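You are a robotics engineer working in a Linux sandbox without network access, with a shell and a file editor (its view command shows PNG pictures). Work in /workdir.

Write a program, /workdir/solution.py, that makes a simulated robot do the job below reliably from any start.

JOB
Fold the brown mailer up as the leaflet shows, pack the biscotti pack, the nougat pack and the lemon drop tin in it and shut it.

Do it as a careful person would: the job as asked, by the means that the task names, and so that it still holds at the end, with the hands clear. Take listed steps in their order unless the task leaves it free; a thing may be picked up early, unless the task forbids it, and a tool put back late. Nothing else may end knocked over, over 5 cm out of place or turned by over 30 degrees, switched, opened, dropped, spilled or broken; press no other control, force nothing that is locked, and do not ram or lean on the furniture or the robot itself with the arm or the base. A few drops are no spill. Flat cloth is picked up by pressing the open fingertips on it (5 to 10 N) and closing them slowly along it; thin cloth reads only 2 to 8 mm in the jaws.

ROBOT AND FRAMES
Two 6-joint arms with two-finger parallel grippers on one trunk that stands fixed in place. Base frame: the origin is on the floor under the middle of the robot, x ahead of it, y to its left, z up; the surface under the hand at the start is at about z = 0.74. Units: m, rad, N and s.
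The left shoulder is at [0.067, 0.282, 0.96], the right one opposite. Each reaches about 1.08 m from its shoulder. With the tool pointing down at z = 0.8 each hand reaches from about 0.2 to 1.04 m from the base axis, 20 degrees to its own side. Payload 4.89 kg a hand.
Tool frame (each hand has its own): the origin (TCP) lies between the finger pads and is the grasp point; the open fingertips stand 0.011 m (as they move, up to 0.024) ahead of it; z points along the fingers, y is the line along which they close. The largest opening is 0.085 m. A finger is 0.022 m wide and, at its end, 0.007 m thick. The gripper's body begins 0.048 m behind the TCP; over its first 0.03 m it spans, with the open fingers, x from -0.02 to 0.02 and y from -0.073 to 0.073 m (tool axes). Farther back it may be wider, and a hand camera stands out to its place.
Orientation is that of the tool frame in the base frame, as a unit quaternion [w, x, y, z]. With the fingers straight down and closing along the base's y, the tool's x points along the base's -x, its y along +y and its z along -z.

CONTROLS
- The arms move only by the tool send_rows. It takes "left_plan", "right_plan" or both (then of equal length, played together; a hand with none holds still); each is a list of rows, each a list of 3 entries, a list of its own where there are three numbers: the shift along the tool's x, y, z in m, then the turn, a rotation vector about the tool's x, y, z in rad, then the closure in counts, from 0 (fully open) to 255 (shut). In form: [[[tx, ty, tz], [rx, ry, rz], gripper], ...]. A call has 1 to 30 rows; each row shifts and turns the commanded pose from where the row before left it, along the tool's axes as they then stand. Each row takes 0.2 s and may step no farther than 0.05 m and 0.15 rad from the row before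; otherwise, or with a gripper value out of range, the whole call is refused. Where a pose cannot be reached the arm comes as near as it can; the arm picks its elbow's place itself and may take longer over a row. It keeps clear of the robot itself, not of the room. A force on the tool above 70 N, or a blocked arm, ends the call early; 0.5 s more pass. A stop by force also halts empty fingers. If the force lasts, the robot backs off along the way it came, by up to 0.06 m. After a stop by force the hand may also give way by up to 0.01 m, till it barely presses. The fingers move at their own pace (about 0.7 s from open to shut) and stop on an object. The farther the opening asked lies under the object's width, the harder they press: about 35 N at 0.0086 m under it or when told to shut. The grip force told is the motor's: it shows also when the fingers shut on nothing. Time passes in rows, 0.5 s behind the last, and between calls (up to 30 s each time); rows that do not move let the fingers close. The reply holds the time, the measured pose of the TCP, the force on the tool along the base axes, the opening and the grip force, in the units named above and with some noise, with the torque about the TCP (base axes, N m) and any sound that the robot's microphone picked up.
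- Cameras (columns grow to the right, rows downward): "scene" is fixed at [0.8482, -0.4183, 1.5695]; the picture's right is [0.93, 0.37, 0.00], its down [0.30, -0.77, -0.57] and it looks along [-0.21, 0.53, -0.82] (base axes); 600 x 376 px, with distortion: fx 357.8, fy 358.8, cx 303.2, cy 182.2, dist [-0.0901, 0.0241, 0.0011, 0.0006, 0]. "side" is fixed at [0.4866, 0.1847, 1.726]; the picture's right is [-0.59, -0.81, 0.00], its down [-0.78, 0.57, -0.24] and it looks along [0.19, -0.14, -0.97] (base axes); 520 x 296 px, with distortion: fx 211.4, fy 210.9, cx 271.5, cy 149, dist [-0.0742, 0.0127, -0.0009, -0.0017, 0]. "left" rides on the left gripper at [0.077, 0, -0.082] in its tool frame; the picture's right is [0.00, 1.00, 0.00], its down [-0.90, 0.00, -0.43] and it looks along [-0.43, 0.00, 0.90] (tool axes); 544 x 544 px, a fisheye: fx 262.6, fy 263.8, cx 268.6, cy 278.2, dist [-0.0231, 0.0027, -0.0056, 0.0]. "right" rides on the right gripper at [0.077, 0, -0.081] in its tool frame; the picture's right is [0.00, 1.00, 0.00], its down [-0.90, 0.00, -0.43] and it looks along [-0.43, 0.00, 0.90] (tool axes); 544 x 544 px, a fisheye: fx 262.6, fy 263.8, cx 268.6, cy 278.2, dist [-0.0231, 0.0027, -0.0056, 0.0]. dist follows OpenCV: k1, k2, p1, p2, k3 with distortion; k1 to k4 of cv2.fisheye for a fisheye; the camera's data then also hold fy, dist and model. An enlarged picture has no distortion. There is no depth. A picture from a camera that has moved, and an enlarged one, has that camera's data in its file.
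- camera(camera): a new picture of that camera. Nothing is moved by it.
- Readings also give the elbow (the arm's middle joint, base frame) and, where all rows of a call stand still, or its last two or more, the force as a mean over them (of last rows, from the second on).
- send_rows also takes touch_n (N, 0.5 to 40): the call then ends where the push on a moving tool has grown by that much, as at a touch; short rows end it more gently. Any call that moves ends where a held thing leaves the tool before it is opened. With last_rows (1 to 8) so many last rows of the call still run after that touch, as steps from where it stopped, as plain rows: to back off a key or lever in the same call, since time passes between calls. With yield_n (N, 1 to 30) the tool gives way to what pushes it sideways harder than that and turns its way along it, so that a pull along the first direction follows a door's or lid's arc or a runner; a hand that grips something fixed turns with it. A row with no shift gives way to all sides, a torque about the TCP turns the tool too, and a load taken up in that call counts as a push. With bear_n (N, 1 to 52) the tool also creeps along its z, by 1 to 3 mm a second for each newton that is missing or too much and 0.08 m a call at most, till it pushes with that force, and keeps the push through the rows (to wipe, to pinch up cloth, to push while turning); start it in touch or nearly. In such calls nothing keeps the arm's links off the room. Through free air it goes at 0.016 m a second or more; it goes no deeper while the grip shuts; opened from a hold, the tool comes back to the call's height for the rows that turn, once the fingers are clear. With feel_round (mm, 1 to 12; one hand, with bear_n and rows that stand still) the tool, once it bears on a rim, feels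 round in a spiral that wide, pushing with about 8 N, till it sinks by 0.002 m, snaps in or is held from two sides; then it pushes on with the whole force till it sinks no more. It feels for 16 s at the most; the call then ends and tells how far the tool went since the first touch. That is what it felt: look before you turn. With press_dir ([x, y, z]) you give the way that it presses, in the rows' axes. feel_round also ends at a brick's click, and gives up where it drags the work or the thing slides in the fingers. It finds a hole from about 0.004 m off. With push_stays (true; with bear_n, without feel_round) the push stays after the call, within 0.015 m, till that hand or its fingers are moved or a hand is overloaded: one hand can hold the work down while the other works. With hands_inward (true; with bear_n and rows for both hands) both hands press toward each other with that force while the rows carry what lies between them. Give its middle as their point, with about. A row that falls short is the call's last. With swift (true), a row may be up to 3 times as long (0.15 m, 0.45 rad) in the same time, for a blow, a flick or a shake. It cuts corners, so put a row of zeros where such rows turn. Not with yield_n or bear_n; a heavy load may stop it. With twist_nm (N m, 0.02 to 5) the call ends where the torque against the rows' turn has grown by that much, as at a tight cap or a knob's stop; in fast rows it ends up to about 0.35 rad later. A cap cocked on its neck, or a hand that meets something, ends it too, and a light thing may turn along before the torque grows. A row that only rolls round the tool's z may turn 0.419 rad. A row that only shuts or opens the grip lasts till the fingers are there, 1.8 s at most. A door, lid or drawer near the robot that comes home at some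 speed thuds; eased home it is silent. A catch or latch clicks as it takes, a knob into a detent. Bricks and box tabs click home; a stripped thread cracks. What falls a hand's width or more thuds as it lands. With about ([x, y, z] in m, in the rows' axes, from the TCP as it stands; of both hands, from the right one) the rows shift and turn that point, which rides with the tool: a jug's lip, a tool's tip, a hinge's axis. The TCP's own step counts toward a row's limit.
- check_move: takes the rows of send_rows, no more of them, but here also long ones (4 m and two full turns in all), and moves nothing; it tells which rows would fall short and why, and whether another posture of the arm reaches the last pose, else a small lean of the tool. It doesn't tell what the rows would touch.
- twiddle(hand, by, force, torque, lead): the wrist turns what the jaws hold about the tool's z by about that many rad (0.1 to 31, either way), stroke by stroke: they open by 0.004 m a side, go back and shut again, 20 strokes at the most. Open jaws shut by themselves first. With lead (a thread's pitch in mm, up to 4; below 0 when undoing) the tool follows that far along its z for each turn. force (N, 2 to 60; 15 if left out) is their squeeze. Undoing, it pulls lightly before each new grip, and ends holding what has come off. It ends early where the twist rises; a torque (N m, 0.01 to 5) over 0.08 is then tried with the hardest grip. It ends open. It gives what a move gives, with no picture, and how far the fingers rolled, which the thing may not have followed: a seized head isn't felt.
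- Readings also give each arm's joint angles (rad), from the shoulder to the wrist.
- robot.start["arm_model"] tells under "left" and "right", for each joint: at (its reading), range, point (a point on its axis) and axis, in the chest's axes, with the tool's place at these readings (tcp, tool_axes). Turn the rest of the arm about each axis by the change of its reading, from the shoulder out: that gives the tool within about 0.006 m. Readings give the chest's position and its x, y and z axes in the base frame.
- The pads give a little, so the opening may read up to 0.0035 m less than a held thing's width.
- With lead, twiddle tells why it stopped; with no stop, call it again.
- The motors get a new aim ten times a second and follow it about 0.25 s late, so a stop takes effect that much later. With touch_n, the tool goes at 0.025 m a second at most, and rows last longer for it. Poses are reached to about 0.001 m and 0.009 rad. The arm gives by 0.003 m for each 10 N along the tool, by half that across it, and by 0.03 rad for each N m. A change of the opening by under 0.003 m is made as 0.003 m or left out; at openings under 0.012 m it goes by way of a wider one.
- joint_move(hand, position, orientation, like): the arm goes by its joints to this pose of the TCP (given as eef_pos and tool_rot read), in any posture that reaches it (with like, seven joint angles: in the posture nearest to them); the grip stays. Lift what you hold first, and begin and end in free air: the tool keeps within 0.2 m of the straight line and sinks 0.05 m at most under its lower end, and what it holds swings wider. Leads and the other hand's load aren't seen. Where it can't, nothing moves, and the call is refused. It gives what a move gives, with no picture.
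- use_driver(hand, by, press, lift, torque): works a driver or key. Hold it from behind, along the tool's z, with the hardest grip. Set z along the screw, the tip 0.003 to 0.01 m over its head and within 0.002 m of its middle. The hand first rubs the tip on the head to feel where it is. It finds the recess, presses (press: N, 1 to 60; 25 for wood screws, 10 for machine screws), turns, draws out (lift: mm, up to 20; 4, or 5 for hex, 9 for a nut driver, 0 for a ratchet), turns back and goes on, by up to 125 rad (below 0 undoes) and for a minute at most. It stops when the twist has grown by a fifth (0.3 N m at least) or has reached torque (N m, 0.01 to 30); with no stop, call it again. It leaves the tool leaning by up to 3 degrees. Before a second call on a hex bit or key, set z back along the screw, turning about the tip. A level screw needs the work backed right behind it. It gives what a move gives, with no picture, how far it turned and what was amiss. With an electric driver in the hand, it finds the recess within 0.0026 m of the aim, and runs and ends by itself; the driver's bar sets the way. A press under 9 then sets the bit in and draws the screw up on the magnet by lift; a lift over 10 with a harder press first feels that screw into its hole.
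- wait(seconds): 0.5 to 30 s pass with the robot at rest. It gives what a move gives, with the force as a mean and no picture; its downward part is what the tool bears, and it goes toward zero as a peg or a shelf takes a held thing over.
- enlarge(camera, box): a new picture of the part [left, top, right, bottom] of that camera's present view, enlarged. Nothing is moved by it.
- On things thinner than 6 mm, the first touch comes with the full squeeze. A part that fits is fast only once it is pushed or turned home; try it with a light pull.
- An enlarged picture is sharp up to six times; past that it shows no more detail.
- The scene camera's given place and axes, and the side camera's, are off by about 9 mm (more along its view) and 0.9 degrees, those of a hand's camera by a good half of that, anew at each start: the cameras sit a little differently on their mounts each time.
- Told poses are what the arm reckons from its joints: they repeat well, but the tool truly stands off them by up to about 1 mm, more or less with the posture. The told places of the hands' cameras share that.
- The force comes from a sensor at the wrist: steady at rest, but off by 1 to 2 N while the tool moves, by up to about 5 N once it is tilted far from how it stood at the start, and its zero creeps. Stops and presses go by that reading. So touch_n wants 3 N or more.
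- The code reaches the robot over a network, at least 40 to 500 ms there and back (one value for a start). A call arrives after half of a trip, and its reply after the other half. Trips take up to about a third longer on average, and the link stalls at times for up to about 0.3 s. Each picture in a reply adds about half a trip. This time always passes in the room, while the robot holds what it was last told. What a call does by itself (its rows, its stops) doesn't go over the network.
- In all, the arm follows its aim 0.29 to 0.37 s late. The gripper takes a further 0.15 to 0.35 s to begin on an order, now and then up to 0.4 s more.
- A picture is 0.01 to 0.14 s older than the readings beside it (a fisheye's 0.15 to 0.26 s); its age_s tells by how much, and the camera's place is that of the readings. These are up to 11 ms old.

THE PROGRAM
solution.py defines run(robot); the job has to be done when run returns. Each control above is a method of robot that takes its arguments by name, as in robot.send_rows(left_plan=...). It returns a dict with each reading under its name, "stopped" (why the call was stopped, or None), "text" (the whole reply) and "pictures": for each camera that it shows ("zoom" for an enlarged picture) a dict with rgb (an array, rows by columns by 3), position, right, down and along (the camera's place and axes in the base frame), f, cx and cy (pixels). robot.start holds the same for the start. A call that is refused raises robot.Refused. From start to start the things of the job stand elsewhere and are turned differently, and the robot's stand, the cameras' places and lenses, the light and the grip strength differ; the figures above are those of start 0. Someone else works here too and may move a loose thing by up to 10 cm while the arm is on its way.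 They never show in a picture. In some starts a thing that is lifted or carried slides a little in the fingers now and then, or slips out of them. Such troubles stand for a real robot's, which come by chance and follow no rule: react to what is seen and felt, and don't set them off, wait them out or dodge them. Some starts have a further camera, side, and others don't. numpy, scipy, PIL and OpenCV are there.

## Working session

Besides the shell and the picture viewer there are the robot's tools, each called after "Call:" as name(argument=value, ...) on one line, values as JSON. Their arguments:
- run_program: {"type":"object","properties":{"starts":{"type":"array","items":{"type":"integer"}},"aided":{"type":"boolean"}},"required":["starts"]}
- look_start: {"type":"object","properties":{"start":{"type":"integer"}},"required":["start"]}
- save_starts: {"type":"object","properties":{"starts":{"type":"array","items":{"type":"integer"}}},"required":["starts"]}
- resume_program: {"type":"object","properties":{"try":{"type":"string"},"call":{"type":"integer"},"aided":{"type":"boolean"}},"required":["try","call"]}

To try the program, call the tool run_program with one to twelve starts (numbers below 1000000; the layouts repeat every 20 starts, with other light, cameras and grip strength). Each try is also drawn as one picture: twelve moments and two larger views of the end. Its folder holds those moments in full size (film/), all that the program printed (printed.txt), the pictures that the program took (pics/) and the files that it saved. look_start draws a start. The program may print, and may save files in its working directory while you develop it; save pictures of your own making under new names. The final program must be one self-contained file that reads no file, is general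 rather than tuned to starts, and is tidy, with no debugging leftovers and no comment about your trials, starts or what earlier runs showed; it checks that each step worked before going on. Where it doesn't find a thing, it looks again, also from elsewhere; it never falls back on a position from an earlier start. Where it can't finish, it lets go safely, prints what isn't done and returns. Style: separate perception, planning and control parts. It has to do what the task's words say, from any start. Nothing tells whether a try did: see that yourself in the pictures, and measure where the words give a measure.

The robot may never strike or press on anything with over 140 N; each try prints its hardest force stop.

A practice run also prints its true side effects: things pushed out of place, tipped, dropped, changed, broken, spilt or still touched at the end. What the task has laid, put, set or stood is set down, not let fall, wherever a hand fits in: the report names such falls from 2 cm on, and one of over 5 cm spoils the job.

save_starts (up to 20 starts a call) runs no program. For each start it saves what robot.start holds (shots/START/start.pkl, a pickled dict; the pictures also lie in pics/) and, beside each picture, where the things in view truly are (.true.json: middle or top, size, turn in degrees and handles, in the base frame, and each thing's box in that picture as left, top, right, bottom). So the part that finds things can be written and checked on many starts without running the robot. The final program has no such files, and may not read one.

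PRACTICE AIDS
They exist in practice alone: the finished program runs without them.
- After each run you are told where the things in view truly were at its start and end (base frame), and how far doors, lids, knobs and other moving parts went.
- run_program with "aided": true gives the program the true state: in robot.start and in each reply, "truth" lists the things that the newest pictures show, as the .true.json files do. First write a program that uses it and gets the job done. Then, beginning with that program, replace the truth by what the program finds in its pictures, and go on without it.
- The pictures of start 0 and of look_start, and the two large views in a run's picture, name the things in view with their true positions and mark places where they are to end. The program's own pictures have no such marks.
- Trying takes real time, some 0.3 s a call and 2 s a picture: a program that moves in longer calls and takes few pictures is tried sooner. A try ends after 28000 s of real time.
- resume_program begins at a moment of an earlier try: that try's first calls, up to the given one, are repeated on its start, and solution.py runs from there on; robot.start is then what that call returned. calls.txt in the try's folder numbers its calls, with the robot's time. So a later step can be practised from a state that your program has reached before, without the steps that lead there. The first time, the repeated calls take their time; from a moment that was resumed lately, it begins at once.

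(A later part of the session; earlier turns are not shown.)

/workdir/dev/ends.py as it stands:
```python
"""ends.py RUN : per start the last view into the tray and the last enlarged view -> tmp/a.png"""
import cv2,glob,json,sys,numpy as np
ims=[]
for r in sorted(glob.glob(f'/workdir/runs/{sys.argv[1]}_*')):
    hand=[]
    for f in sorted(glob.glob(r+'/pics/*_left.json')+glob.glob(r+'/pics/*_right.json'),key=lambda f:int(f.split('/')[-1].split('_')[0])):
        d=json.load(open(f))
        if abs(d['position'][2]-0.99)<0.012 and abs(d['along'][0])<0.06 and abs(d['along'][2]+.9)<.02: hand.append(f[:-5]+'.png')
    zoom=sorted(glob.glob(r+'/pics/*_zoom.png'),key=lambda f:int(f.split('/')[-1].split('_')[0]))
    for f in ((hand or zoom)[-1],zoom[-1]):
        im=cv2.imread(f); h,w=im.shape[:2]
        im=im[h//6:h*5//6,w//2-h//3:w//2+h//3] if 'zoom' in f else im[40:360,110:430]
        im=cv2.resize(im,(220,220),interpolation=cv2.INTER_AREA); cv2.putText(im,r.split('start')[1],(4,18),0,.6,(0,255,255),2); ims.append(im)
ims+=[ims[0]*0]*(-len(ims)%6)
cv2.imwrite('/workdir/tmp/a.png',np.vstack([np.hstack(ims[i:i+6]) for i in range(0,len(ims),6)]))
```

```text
truly, parts that move: brown mailer right back ear turns from 90 (shut) to 0 (open) degrees: 0 at the start, -1 to 143.7 on the way, 89.5 at the end; brown mailer right wall top turns from 90 (shut) to 0 (open) degrees: 0 at the start, 0 to 95 on the way, 92.4 at the end; brown mailer right inner wall turns from 90 (shut) to 0 (open) degrees: 0 at the start, 0 to 110.2 on the way, 86.9 at the end; brown mailer right outer wall turns from 90 (shut) to 0 (open) degrees: -0 at the start, -0 to 90.4 on the way, 89.5 at the end; brown mailer right lid wing turns from 90 (shut) to 0 (open) degrees: 0 at the start, 0 to 150.7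 on the way, 89.3 at the end; brown mailer back wall turns from 90 (shut) to 0 (open) degrees: -0 at the start, -0 to 91.2 on the way, 91.1 at the end; brown mailer right front ear turns from 90 (shut) to 0 (open) degrees: -0 at the start, -8.3 to 147.5 on the way, 89.5 at the end; brown mailer lid turns from 90 (shut) to 0 (open) degrees: -0 at the start, -37.7 to 91.3 on the way, 91.2 at the end
While trying to pack the nougat pack: the nougat pack slipped from the left hand.
The mailer is folded, packed and shut.

start 5019: the program ran to its end; ended at 832 s after 561 calls; force stops 0; side effects: none; picture: runs/083_start5019/film.png
truly, at the start (base frame, m): brown mailer middle [0.616, -0.067, 0.741], turned -93.0 degrees; biscotti pack middle [0.58, 0.219, 0.751], turned -58.0 degrees; brown mailer inside top [0.62, -0.068, 0.743], turned -93.0 degrees; nougat pack middle [0.767, 0.113, 0.749], turned 177.0 degrees; lemon drop tin middle [0.811, -0.312, 0.75], turned 165.0 degrees; brown mailer right inner wall middle [0.606, -0.259, 0.741], turned to 0.0 degrees (shut 90.0, open 0.0); brown mailer right wall top middle [0.607, -0.227, 0.741], turned to 0.0 degrees (shut 90.0, open 0.0); brown mailer right outer wall middle [0.609, -0.195, 0.741], turned to -0.0 degrees (shut 90.0, open 0.0); brown mailer right back ear middle [0.691, -0.19, 0.741], turned to 0.0 degrees (shut 90.0, open 0.0); brown mailer right front ear middle [0.528, -0.181, 0.741], turned to -0.0 degrees (shut 90.0, open 0.0); brown mailer right lid wing middle [0.775, -0.184, 0.741], turned to 0.0 degrees (shut 90.0, open 0.0); brown mailer back wall middle [0.699, -0.072, 0.741], turned to -0.0 degrees (shut 90.0, open 0.0); brown mailer left inner wall middle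 [0.627, 0.124, 0.741], turned to 0.0 degrees (shut 90.0, open 0.0); brown mailer left front ear middle [0.541, 0.056, 0.741], turned to -0.0 degrees (shut 90.0, open 0.0); brown mailer left wall top middle [0.625, 0.092, 0.741], turned to 0.0 degrees (shut 90.0, open 0.0); brown mailer lid middle [0.78, -0.076, 0.741], turned to -0.0 degrees (shut 90.0, open 0.0)
truly, at the end (base frame, m): brown mailer middle [0.562, 0.0, 0.741], turned -89.0 degrees; biscotti pack middle [0.56, 0.023, 0.754], turned -89.0 degrees; brown mailer inside top [0.566, 0.0, 0.743], turned -89.0 degrees; nougat pack middle [0.559, 0.024, 0.774], turned 92.0 degrees; lemon drop tin middle [0.562, -0.058, 0.753], turned -149.0 degrees; brown mailer right wall top middle [0.564, -0.095, 0.799], turned to 92.5 degrees (shut 90.0, open 0.0); brown mailer left wall top middle [0.56, 0.095, 0.799], turned to 93.1 degrees (shut 90.0, open 0.0); brown mailer right front ear middle [0.534, -0.096, 0.769], turned to 89.5 degrees (shut 90.0, open 0.0); brown mailer left outer wall middle [0.56, 0.099, 0.771], turned to 89.5 degrees (shut 90.0, open 0.0); brown mailer right outer wall middle [0.564, -0.098, 0.771], turned to 89.5 degrees (shut 90.0, open 0.0); brown mailer left front ear middle [0.53, 0.095, 0.769], turned to 89.5 degrees (shut 90.0, open 0.0); brown mailer left lid wing middle [0.561, 0.088, 0.776], turned to 88.9 degrees (shut 90.0, open 0.0); brown mailer right lid wing middle [0.565, -0.087, 0.776], turned to 89.4 degrees (shut 90.0, open 0.0); brown mailer right inner wall middle [0.564, -0.091, 0.771], turned to 86.7 degrees (shut 90.0, open 0.0); brown mailer left inner wall middle [0.56, 0.092, 0.771], turned to 86.2 degrees (shut 90.0, open 0.0); brown mailer left back ear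 middle [0.59, 0.096, 0.769], turned to 89.5 degrees (shut 90.0, open 0.0)
truly, parts that move: brown mailer right inner wall turns from 90 (shut) to 0 (open) degrees: 0 at the start, 0 to 110.6 on the way, 86.7 at the end; brown mailer right wall top turns from 90 (shut) to 0 (open) degrees: 0 at the start, 0 to 94.5 on the way, 92.5 at the end; brown mailer right outer wall turns from 90 (shut) to 0 (open) degrees: -0 at the start, -0 to 90.4 on the way, 89.5 at the end; brown mailer right back ear turns from 90 (shut) to 0 (open) degrees: 0 at the start, -1 to 145.2 on the way, 89.5 at the end; brown mailer right front ear turns from 90 (shut) to 0 (open) degrees: -0 at the start, -7.6 to 152 on the way, 89.5 at the end; brown mailer right lid wing turns from 90 (shut) to 0 (open) degrees: 0 at the start, 0 to 152.7 on the way, 89.4 at the end; brown mailer back wall turns from 90 (shut) to 0 (open) degrees: -0 at the start, -0 to 91.2 on the way, 91.1 at the end; brown mailer left inner wall turns from 90 (shut) to 0 (open) degrees: 0 at the start, -1.4 to 107.8 on the way, 86.2 at the end
The mailer is folded, packed and shut.

start 81235: the program ran to its end; ended at 822 s after 521 calls; force stops 0; side effects: none; picture: runs/083_start81235/film.png
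truly, at the start (base frame, m): brown mailer middle [0.473, -0.095, 0.741], turned -105.0 degrees; biscotti pack middle [0.702, 0.121, 0.751], turned -148.0 degrees; brown mailer inside top [0.477, -0.096, 0.743], turned -105.0 degrees; nougat pack middle [0.598, 0.169, 0.749], turned -84.0 degrees; lemon drop tin middle [0.701, -0.291, 0.75], turned 170.0 degrees; brown mailer right back ear middle [0.521, -0.231, 0.741], turned to 0.0 degrees (shut 90.0, open 0.0); brown mailer right lid wing middle [0.604, -0.243, 0.741], turned to 0.0 degrees (shut 90.0, open 0.0); brown mailer right wall top middle [0.431, -0.249, 0.741], turned to 0.0 degrees (shut 90.0, open 0.0); brown mailer right inner wall middle [0.423, -0.28, 0.741], turned to 0.0 degrees (shut 90.0, open 0.0); brown mailer right outer wall middle [0.44, -0.218, 0.741], turned to -0.0 degrees (shut 90.0, open 0.0); brown mailer left inner wall middle [0.523, 0.09, 0.741], turned to 0.0 degrees (shut 90.0, open 0.0); brown mailer left wall top middle [0.515, 0.059, 0.741], turned to 0.0 degrees (shut 90.0, open 0.0); brown mailer lid middle [0.632, -0.138, 0.741], turned to -0.0 degrees (shut 90.0, open 0.0); brown mailer back wall middle [0.553, -0.117, 0.741], turned to -0.0 degrees (shut 90.0, open 0.0); brown mailer left outer wall middle [0.506, 0.028, 0.741], turned to -0.0 degrees (shut 90.0, open 0.0); brown mailer left front ear middle [0.425, 0.041, 0.741], turned to -0.0 degrees (shut 90.0, open 0.0)
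truly, at the end (base frame, m): brown mailer middle [0.512, -0.003, 0.741], turned -87.0 degrees; biscotti pack middle [0.509, 0.021, 0.754], turned 93.0 degrees; brown mailer inside top [0.516, -0.002, 0.743], turned -87.0 degrees; nougat pack middle [0.509, 0.021, 0.774], turned -87.0 degrees; lemon drop tin middle [0.514, -0.061, 0.753], turned -143.0 degrees; brown mailer left wall top middle [0.507, 0.092, 0.799], turned to 93.2 degrees (shut 90.0, open 0.0); brown mailer right wall top middle [0.517, -0.098, 0.799], turned to 93.0 degrees (shut 90.0, open 0.0); brown mailer right front ear middle [0.486, -0.099, 0.769], turned to 89.5 degrees (shut 90.0, open 0.0); brown mailer left outer wall middle [0.507, 0.096, 0.771], turned to 89.5 degrees (shut 90.0, open 0.0); brown mailer right outer wall middle [0.517, -0.101, 0.771], turned to 89.5 degrees (shut 90.0, open 0.0); brown mailer left front ear middle [0.477, 0.091, 0.769], turned to 89.5 degrees (shut 90.0, open 0.0); brown mailer left lid wing middle [0.508, 0.085, 0.776], turned to 89.3 degrees (shut 90.0, open 0.0); brown mailer right lid wing middle [0.517, -0.09, 0.776], turned to 88.9 degrees (shut 90.0, open 0.0); brown mailer left inner wall middle [0.508, 0.089, 0.771], turned to 86.1 degrees (shut 90.0, open 0.0); brown mailer right inner wall middle [0.517, -0.094, 0.771], turned to 86.3 degrees (shut 90.0, open 0.0); brown mailer left back ear middle [0.537, 0.094, 0.769], turned to 89.5 degrees (shut 90.0, open 0.0)
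truly, parts that move: brown mailer right back ear turns from 90 (shut) to 0 (open) degrees: 0 at the start, -1.2 to 142.7 on the way, 89.5 at the end; brown mailer right lid wing turns from 90 (shut) to 0 (open) degrees: 0 at the start, 0 to 150.2 on the way, 88.9 at the end; brown mailer right wall top turns from 90 (shut) to 0 (open) degrees: 0 at the start, 0 to 95 on the way, 93 at the end; brown mailer right inner wall turns from 90 (shut) to 0 (open) degrees: 0 at the start, 0 to 103 on the way, 86.3 at the end; brown mailer right outer wall turns from 90 (shut) to 0 (open) degrees: -0 at the start, -0 to 90.4 on the way, 89.5 at the end; brown mailer left inner wall turns from 90 (shut) to 0 (open) degrees: 0 at the start, -1.5 to 99.8 on the way, 86.1 at the end; brown mailer left wall top turns from 90 (shut) to 0 (open) degrees: 0 at the start, -2 to 98.1 on the way, 93.2 at the end; brown mailer lid turns from 90 (shut) to 0 (open) degrees: -0 at the start, -37.8 to 91.3 on the way, 91.1 at the end
The mailer is folded, packed and shut.

start 90419: the program ran to its end; ended at 834 s after 569 calls; force stops 0; side effects: none; picture: runs/083_start90419/film.png
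truly, at the start (base frame, m): brown mailer middle [0.616, -0.067, 0.741], turned -93.0 degrees; biscotti pack middle [0.58, 0.219, 0.751], turned -58.0 degrees; brown mailer inside top [0.62, -0.067, 0.743], turned -93.0 degrees; nougat pack middle [0.767, 0.113, 0.749], turned 177.0 degrees; lemon drop tin middle [0.812, -0.312, 0.75], turned 165.0 degrees; brown mailer right inner wall middle [0.606, -0.258, 0.741], turned to 0.0 degrees (shut 90.0, open 0.0); brown mailer right wall top middle [0.608, -0.227, 0.741], turned to 0.0 degrees (shut 90.0, open 0.0); brown mailer right back ear middle [0.691, -0.19, 0.741], turned to 0.0 degrees (shut 90.0, open 0.0); brown mailer left inner wall middle [0.626, 0.124, 0.741], turned to 0.0 degrees (shut 90.0, open 0.0); brown mailer right outer wall middle [0.609, -0.194, 0.741], turned to -0.0 degrees (shut 90.0, open 0.0); brown mailer left front ear middle [0.541, 0.056, 0.741], turned to -0.0 degrees (shut 90.0, open 0.0); brown mailer left wall top middle [0.625, 0.093, 0.741], turned to 0.0 degrees (shut 90.0, open 0.0); brown mailer right lid wing middle [0.775, -0.184, 0.741], turned to 0.0 degrees (shut 90.0, open 0.0); brown mailer left outer wall middle [0.623, 0.06, 0.741], turned to -0.0 degrees (shut 90.0, open 0.0); brown mailer right front ear middle [0.528, -0.181, 0.741], turned to -0.0 degrees (shut 90.0, open 0.0); brown mailer left back ear middle [0.704, 0.047, 0.741], turned to 0.0 degrees (shut 90.0, open 0.0)
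truly, at the end (base frame, m): brown mailer middle [0.569, -0.002, 0.741], turned -89.0 degrees; biscotti pack middle [0.568, 0.023, 0.754], turned -89.0 degrees; brown mailer inside top [0.573, -0.002, 0.743], turned -89.0 degrees; nougat pack middle [0.568, 0.022, 0.774], turned 91.0 degrees; lemon drop tin middle [0.569, -0.061, 0.753], turned -148.0 degrees; brown mailer left wall top middle [0.567, 0.094, 0.799], turned to 93.1 degrees (shut 90.0, open 0.0); brown mailer right wall top middle [0.571, -0.097, 0.799], turned to 92.8 degrees (shut 90.0, open 0.0); brown mailer left outer wall middle [0.567, 0.097, 0.771], turned to 89.5 degrees (shut 90.0, open 0.0); brown mailer left front ear middle [0.536, 0.093, 0.769], turned to 89.5 degrees (shut 90.0, open 0.0); brown mailer right front ear middle [0.54, -0.097, 0.769], turned to 89.5 degrees (shut 90.0, open 0.0); brown mailer right outer wall middle [0.571, -0.1, 0.771], turned to 89.5 degrees (shut 90.0, open 0.0); brown mailer left lid wing middle [0.568, 0.086, 0.776], turned to 89.5 degrees (shut 90.0, open 0.0); brown mailer left inner wall middle [0.567, 0.09, 0.771], turned to 86.2 degrees (shut 90.0, open 0.0); brown mailer right lid wing middle [0.571, -0.089, 0.776], turned to 88.9 degrees (shut 90.0, open 0.0); brown mailer right inner wall middle [0.571, -0.093, 0.771], turned to 86.5 degrees (shut 90.0, open 0.0); brown mailer left back ear middle [0.596, 0.094, 0.769], turned to 89.5 degrees (shut 90.0, open 0.0)
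truly, parts that move: brown mailer right inner wall turns from 90 (shut) to 0 (open) degrees: 0 at the start, 0 to 102.5 on the way, 86.5 at the end; brown mailer right wall top turns from 90 (shut) to 0 (open) degrees: 0 at the start, 0 to 95 on the way, 92.8 at the end; brown mailer right back ear turns from 90 (shut) to 0 (open) degrees: 0 at the start, -1 to 145.5 on the way, 89.5 at the end; brown mailer left inner wall turns from 90 (shut) to 0 (open) degrees: 0 at the start, -1.2 to 100.6 on the way, 86.2 at the end; brown mailer right outer wall turns from 90 (shut) to 0 (open) degrees: -0 at the start, -0 to 90.4 on the way, 89.5 at the end; brown mailer left front ear turns from 90 (shut) to 0 (open) degrees: -0 at the start, -8.2 to 145.3 on the way, 89.5 at the end; brown mailer left wall top turns from 90 (shut) to 0 (open) degrees: 0 at the start, -1.7 to 98.1 on the way, 93.1 at the end; brown mailer right lid wing turns from 90 (shut) to 0 (open) degrees: 0 at the start, 0 to 148.6 on the way, 88.9 at the end
While trying to pack the nougat pack: the nougat pack slipped from the left hand.
The mailer is folded, packed and shut.

start 654328: the program ran to its end; ended at 946 s after 557 calls; force stops 0; side effects: none; picture: runs/083_start654328/film.png
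truly, at the start (base frame, m): brown mailer middle [0.739, 0.012, 0.741], turned -155.0 degrees; biscotti pack middle [0.627, 0.322, 0.751], turned 53.0 degrees; brown mailer inside top [0.741, 0.009, 0.743], turned -155.0 degrees; nougat pack middle [0.826, 0.317, 0.749], turned 178.0 degrees; lemon drop tin middle [0.714, -0.289, 0.75], turned 39.0 degrees; brown mailer right inner wall middle [0.565, -0.068, 0.741], turned to 0.0 degrees (shut 90.0, open 0.0); brown mailer right wall top middle [0.594, -0.055, 0.741], turned to 0.0 degrees (shut 90.0, open 0.0); brown mailer right back ear middle [0.666, -0.112, 0.741], turned to 0.0 degrees (shut 90.0, open 0.0); brown mailer right outer wall middle [0.624, -0.041, 0.741], turned to -0.0 degrees (shut 90.0, open 0.0); brown mailer right lid wing middle [0.71, -0.183, 0.741], turned to 0.0 degrees (shut 90.0, open 0.0); brown mailer right front ear middle [0.597, 0.037, 0.741], turned to -0.0 degrees (shut 90.0, open 0.0); brown mailer back wall middle [0.774, -0.063, 0.741], turned to -0.0 degrees (shut 90.0, open 0.0); brown mailer lid middle [0.808, -0.137, 0.741], turned to -0.0 degrees (shut 90.0, open 0.0); brown mailer left front ear middle [0.813, 0.136, 0.741], turned to -0.0 degrees (shut 90.0, open 0.0); brown mailer tuck flap middle [0.841, -0.208, 0.741], turned to -0.0 degrees (shut 90.0, open 0.0); brown mailer front wall middle [0.705, 0.087, 0.741], turned to 0.0 degrees (shut 90.0, open 0.0)
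truly, at the end (base frame, m): brown mailer middle [0.559, 0.002, 0.741], turned -91.0 degrees; biscotti pack middle [0.559, 0.025, 0.754], turned 89.0 degrees; brown mailer inside top [0.563, 0.002, 0.743], turned -91.0 degrees; nougat pack middle [0.556, 0.026, 0.774], turned 89.0 degrees; lemon drop tin middle [0.557, -0.057, 0.753], turned 36.0 degrees; brown mailer right wall top middle [0.558, -0.093, 0.799], turned to 92.8 degrees (shut 90.0, open 0.0); brown mailer left wall top middle [0.56, 0.097, 0.799], turned to 93.4 degrees (shut 90.0, open 0.0); brown mailer right outer wall middle [0.558, -0.097, 0.771], turned to 89.5 degrees (shut 90.0, open 0.0); brown mailer right front ear middle [0.527, -0.093, 0.769], turned to 89.5 degrees (shut 90.0, open 0.0); brown mailer left front ear middle [0.529, 0.097, 0.769], turned to 89.5 degrees (shut 90.0, open 0.0); brown mailer left outer wall middle [0.56, 0.1, 0.771], turned to 89.5 degrees (shut 90.0, open 0.0); brown mailer right lid wing middle [0.559, -0.085, 0.776], turned to 91.0 degrees (shut 90.0, open 0.0); brown mailer left lid wing middle [0.561, 0.089, 0.776], turned to 88.9 degrees (shut 90.0, open 0.0); brown mailer right inner wall middle [0.558, -0.09, 0.771], turned to 86.5 degrees (shut 90.0, open 0.0); brown mailer left inner wall middle [0.56, 0.093, 0.771], turned to 85.9 degrees (shut 90.0, open 0.0); brown mailer right back ear middle [0.588, -0.094, 0.769], turned to 89.5 degrees (shut 90.0, open 0.0)
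truly, parts that move: brown mailer right inner wall turns from 90 (shut) to 0 (open) degrees: 0 at the start, 0 to 110.7 on the way, 86.5 at the end; brown mailer right wall top turns from 90 (shut) to 0 (open) degrees: 0 at the start, 0 to 94.9 on the way, 92.8 at the end; brown mailer right back ear turns from 90 (shut) to 0 (open) degrees: 0 at the start, -1 to 144.6 on the way, 89.5 at the end; brown mailer right outer wall turns from 90 (shut) to 0 (open) degrees: -0 at the start, -0 to 90.4 on the way, 89.5 at the end; brown mailer right lid wing turns from 90 (shut) to 0 (open) degrees: 0 at the start, 0 to 154.1 on the way, 91 at the end; brown mailer right front ear turns from 90 (shut) to 0 (open) degrees: -0 at the start, -8.5 to 149.2 on the way, 89.5 at the end; brown mailer back wall turns from 90 (shut) to 0 (open) degrees: -0 at the start, -0 to 91.2 on the way, 91 at the end; brown mailer lid turns from 90 (shut) to 0 (open) degrees: -0 at the start, -37.8 to 91.3 on the way, 91.3 at the end
The mailer is folded, packed and shut.
```

```bash
cd /workdir && python3 dev/ends.py 083; cmp solution.py bak/solution_082.py && echo same; grep -H 'While\|Not done' runs/08[23]_start*/printed.txt
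```

```text
same
runs/082_start5001/printed.txt:While trying to bring the blank to the workplace: the nougat pack slipped from the left hand.
runs/082_start5008/printed.txt:While trying to pack the nougat pack: the nougat pack slipped from the left hand.
runs/083_start5013/printed.txt:While trying to bring the blank to the workplace: the biscotti pack slipped from the left hand.
runs/083_start5013/printed.txt:While trying to bring the blank to the workplace: the nougat pack slipped from the left hand.
runs/083_start5016/printed.txt:While trying to fold the back wall up: the front wall slipped from the right hand.
runs/083_start5018/printed.txt:While trying to pack the nougat pack: the nougat pack slipped from the left hand.
runs/083_start70019/printed.txt:While trying to pack the lemon drop tin: the lemon drop tin slipped from the right hand.
runs/083_start90419/printed.txt:While trying to pack the nougat pack: the nougat pack slipped from the left hand.
```

View /workdir/tmp/a.png

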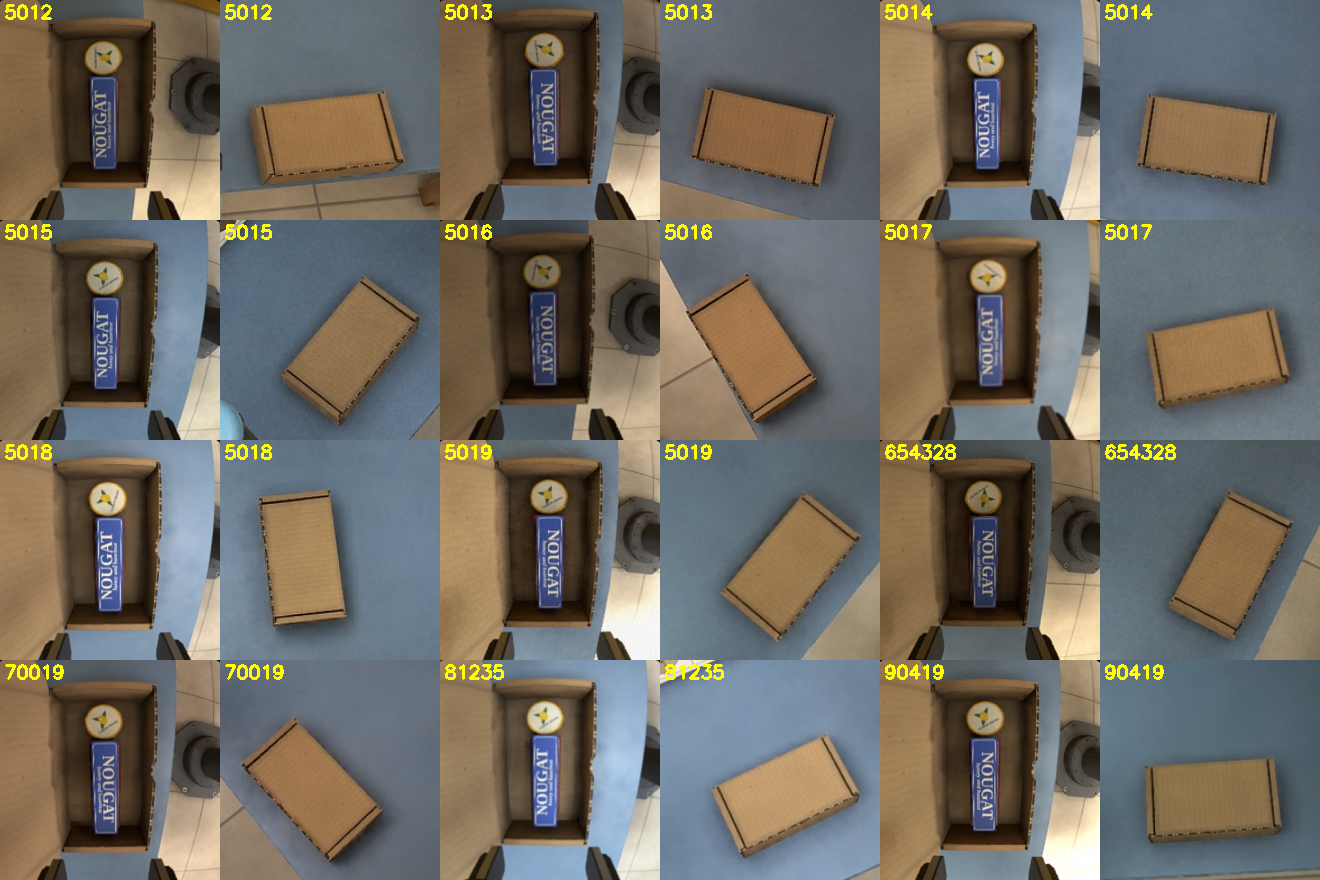

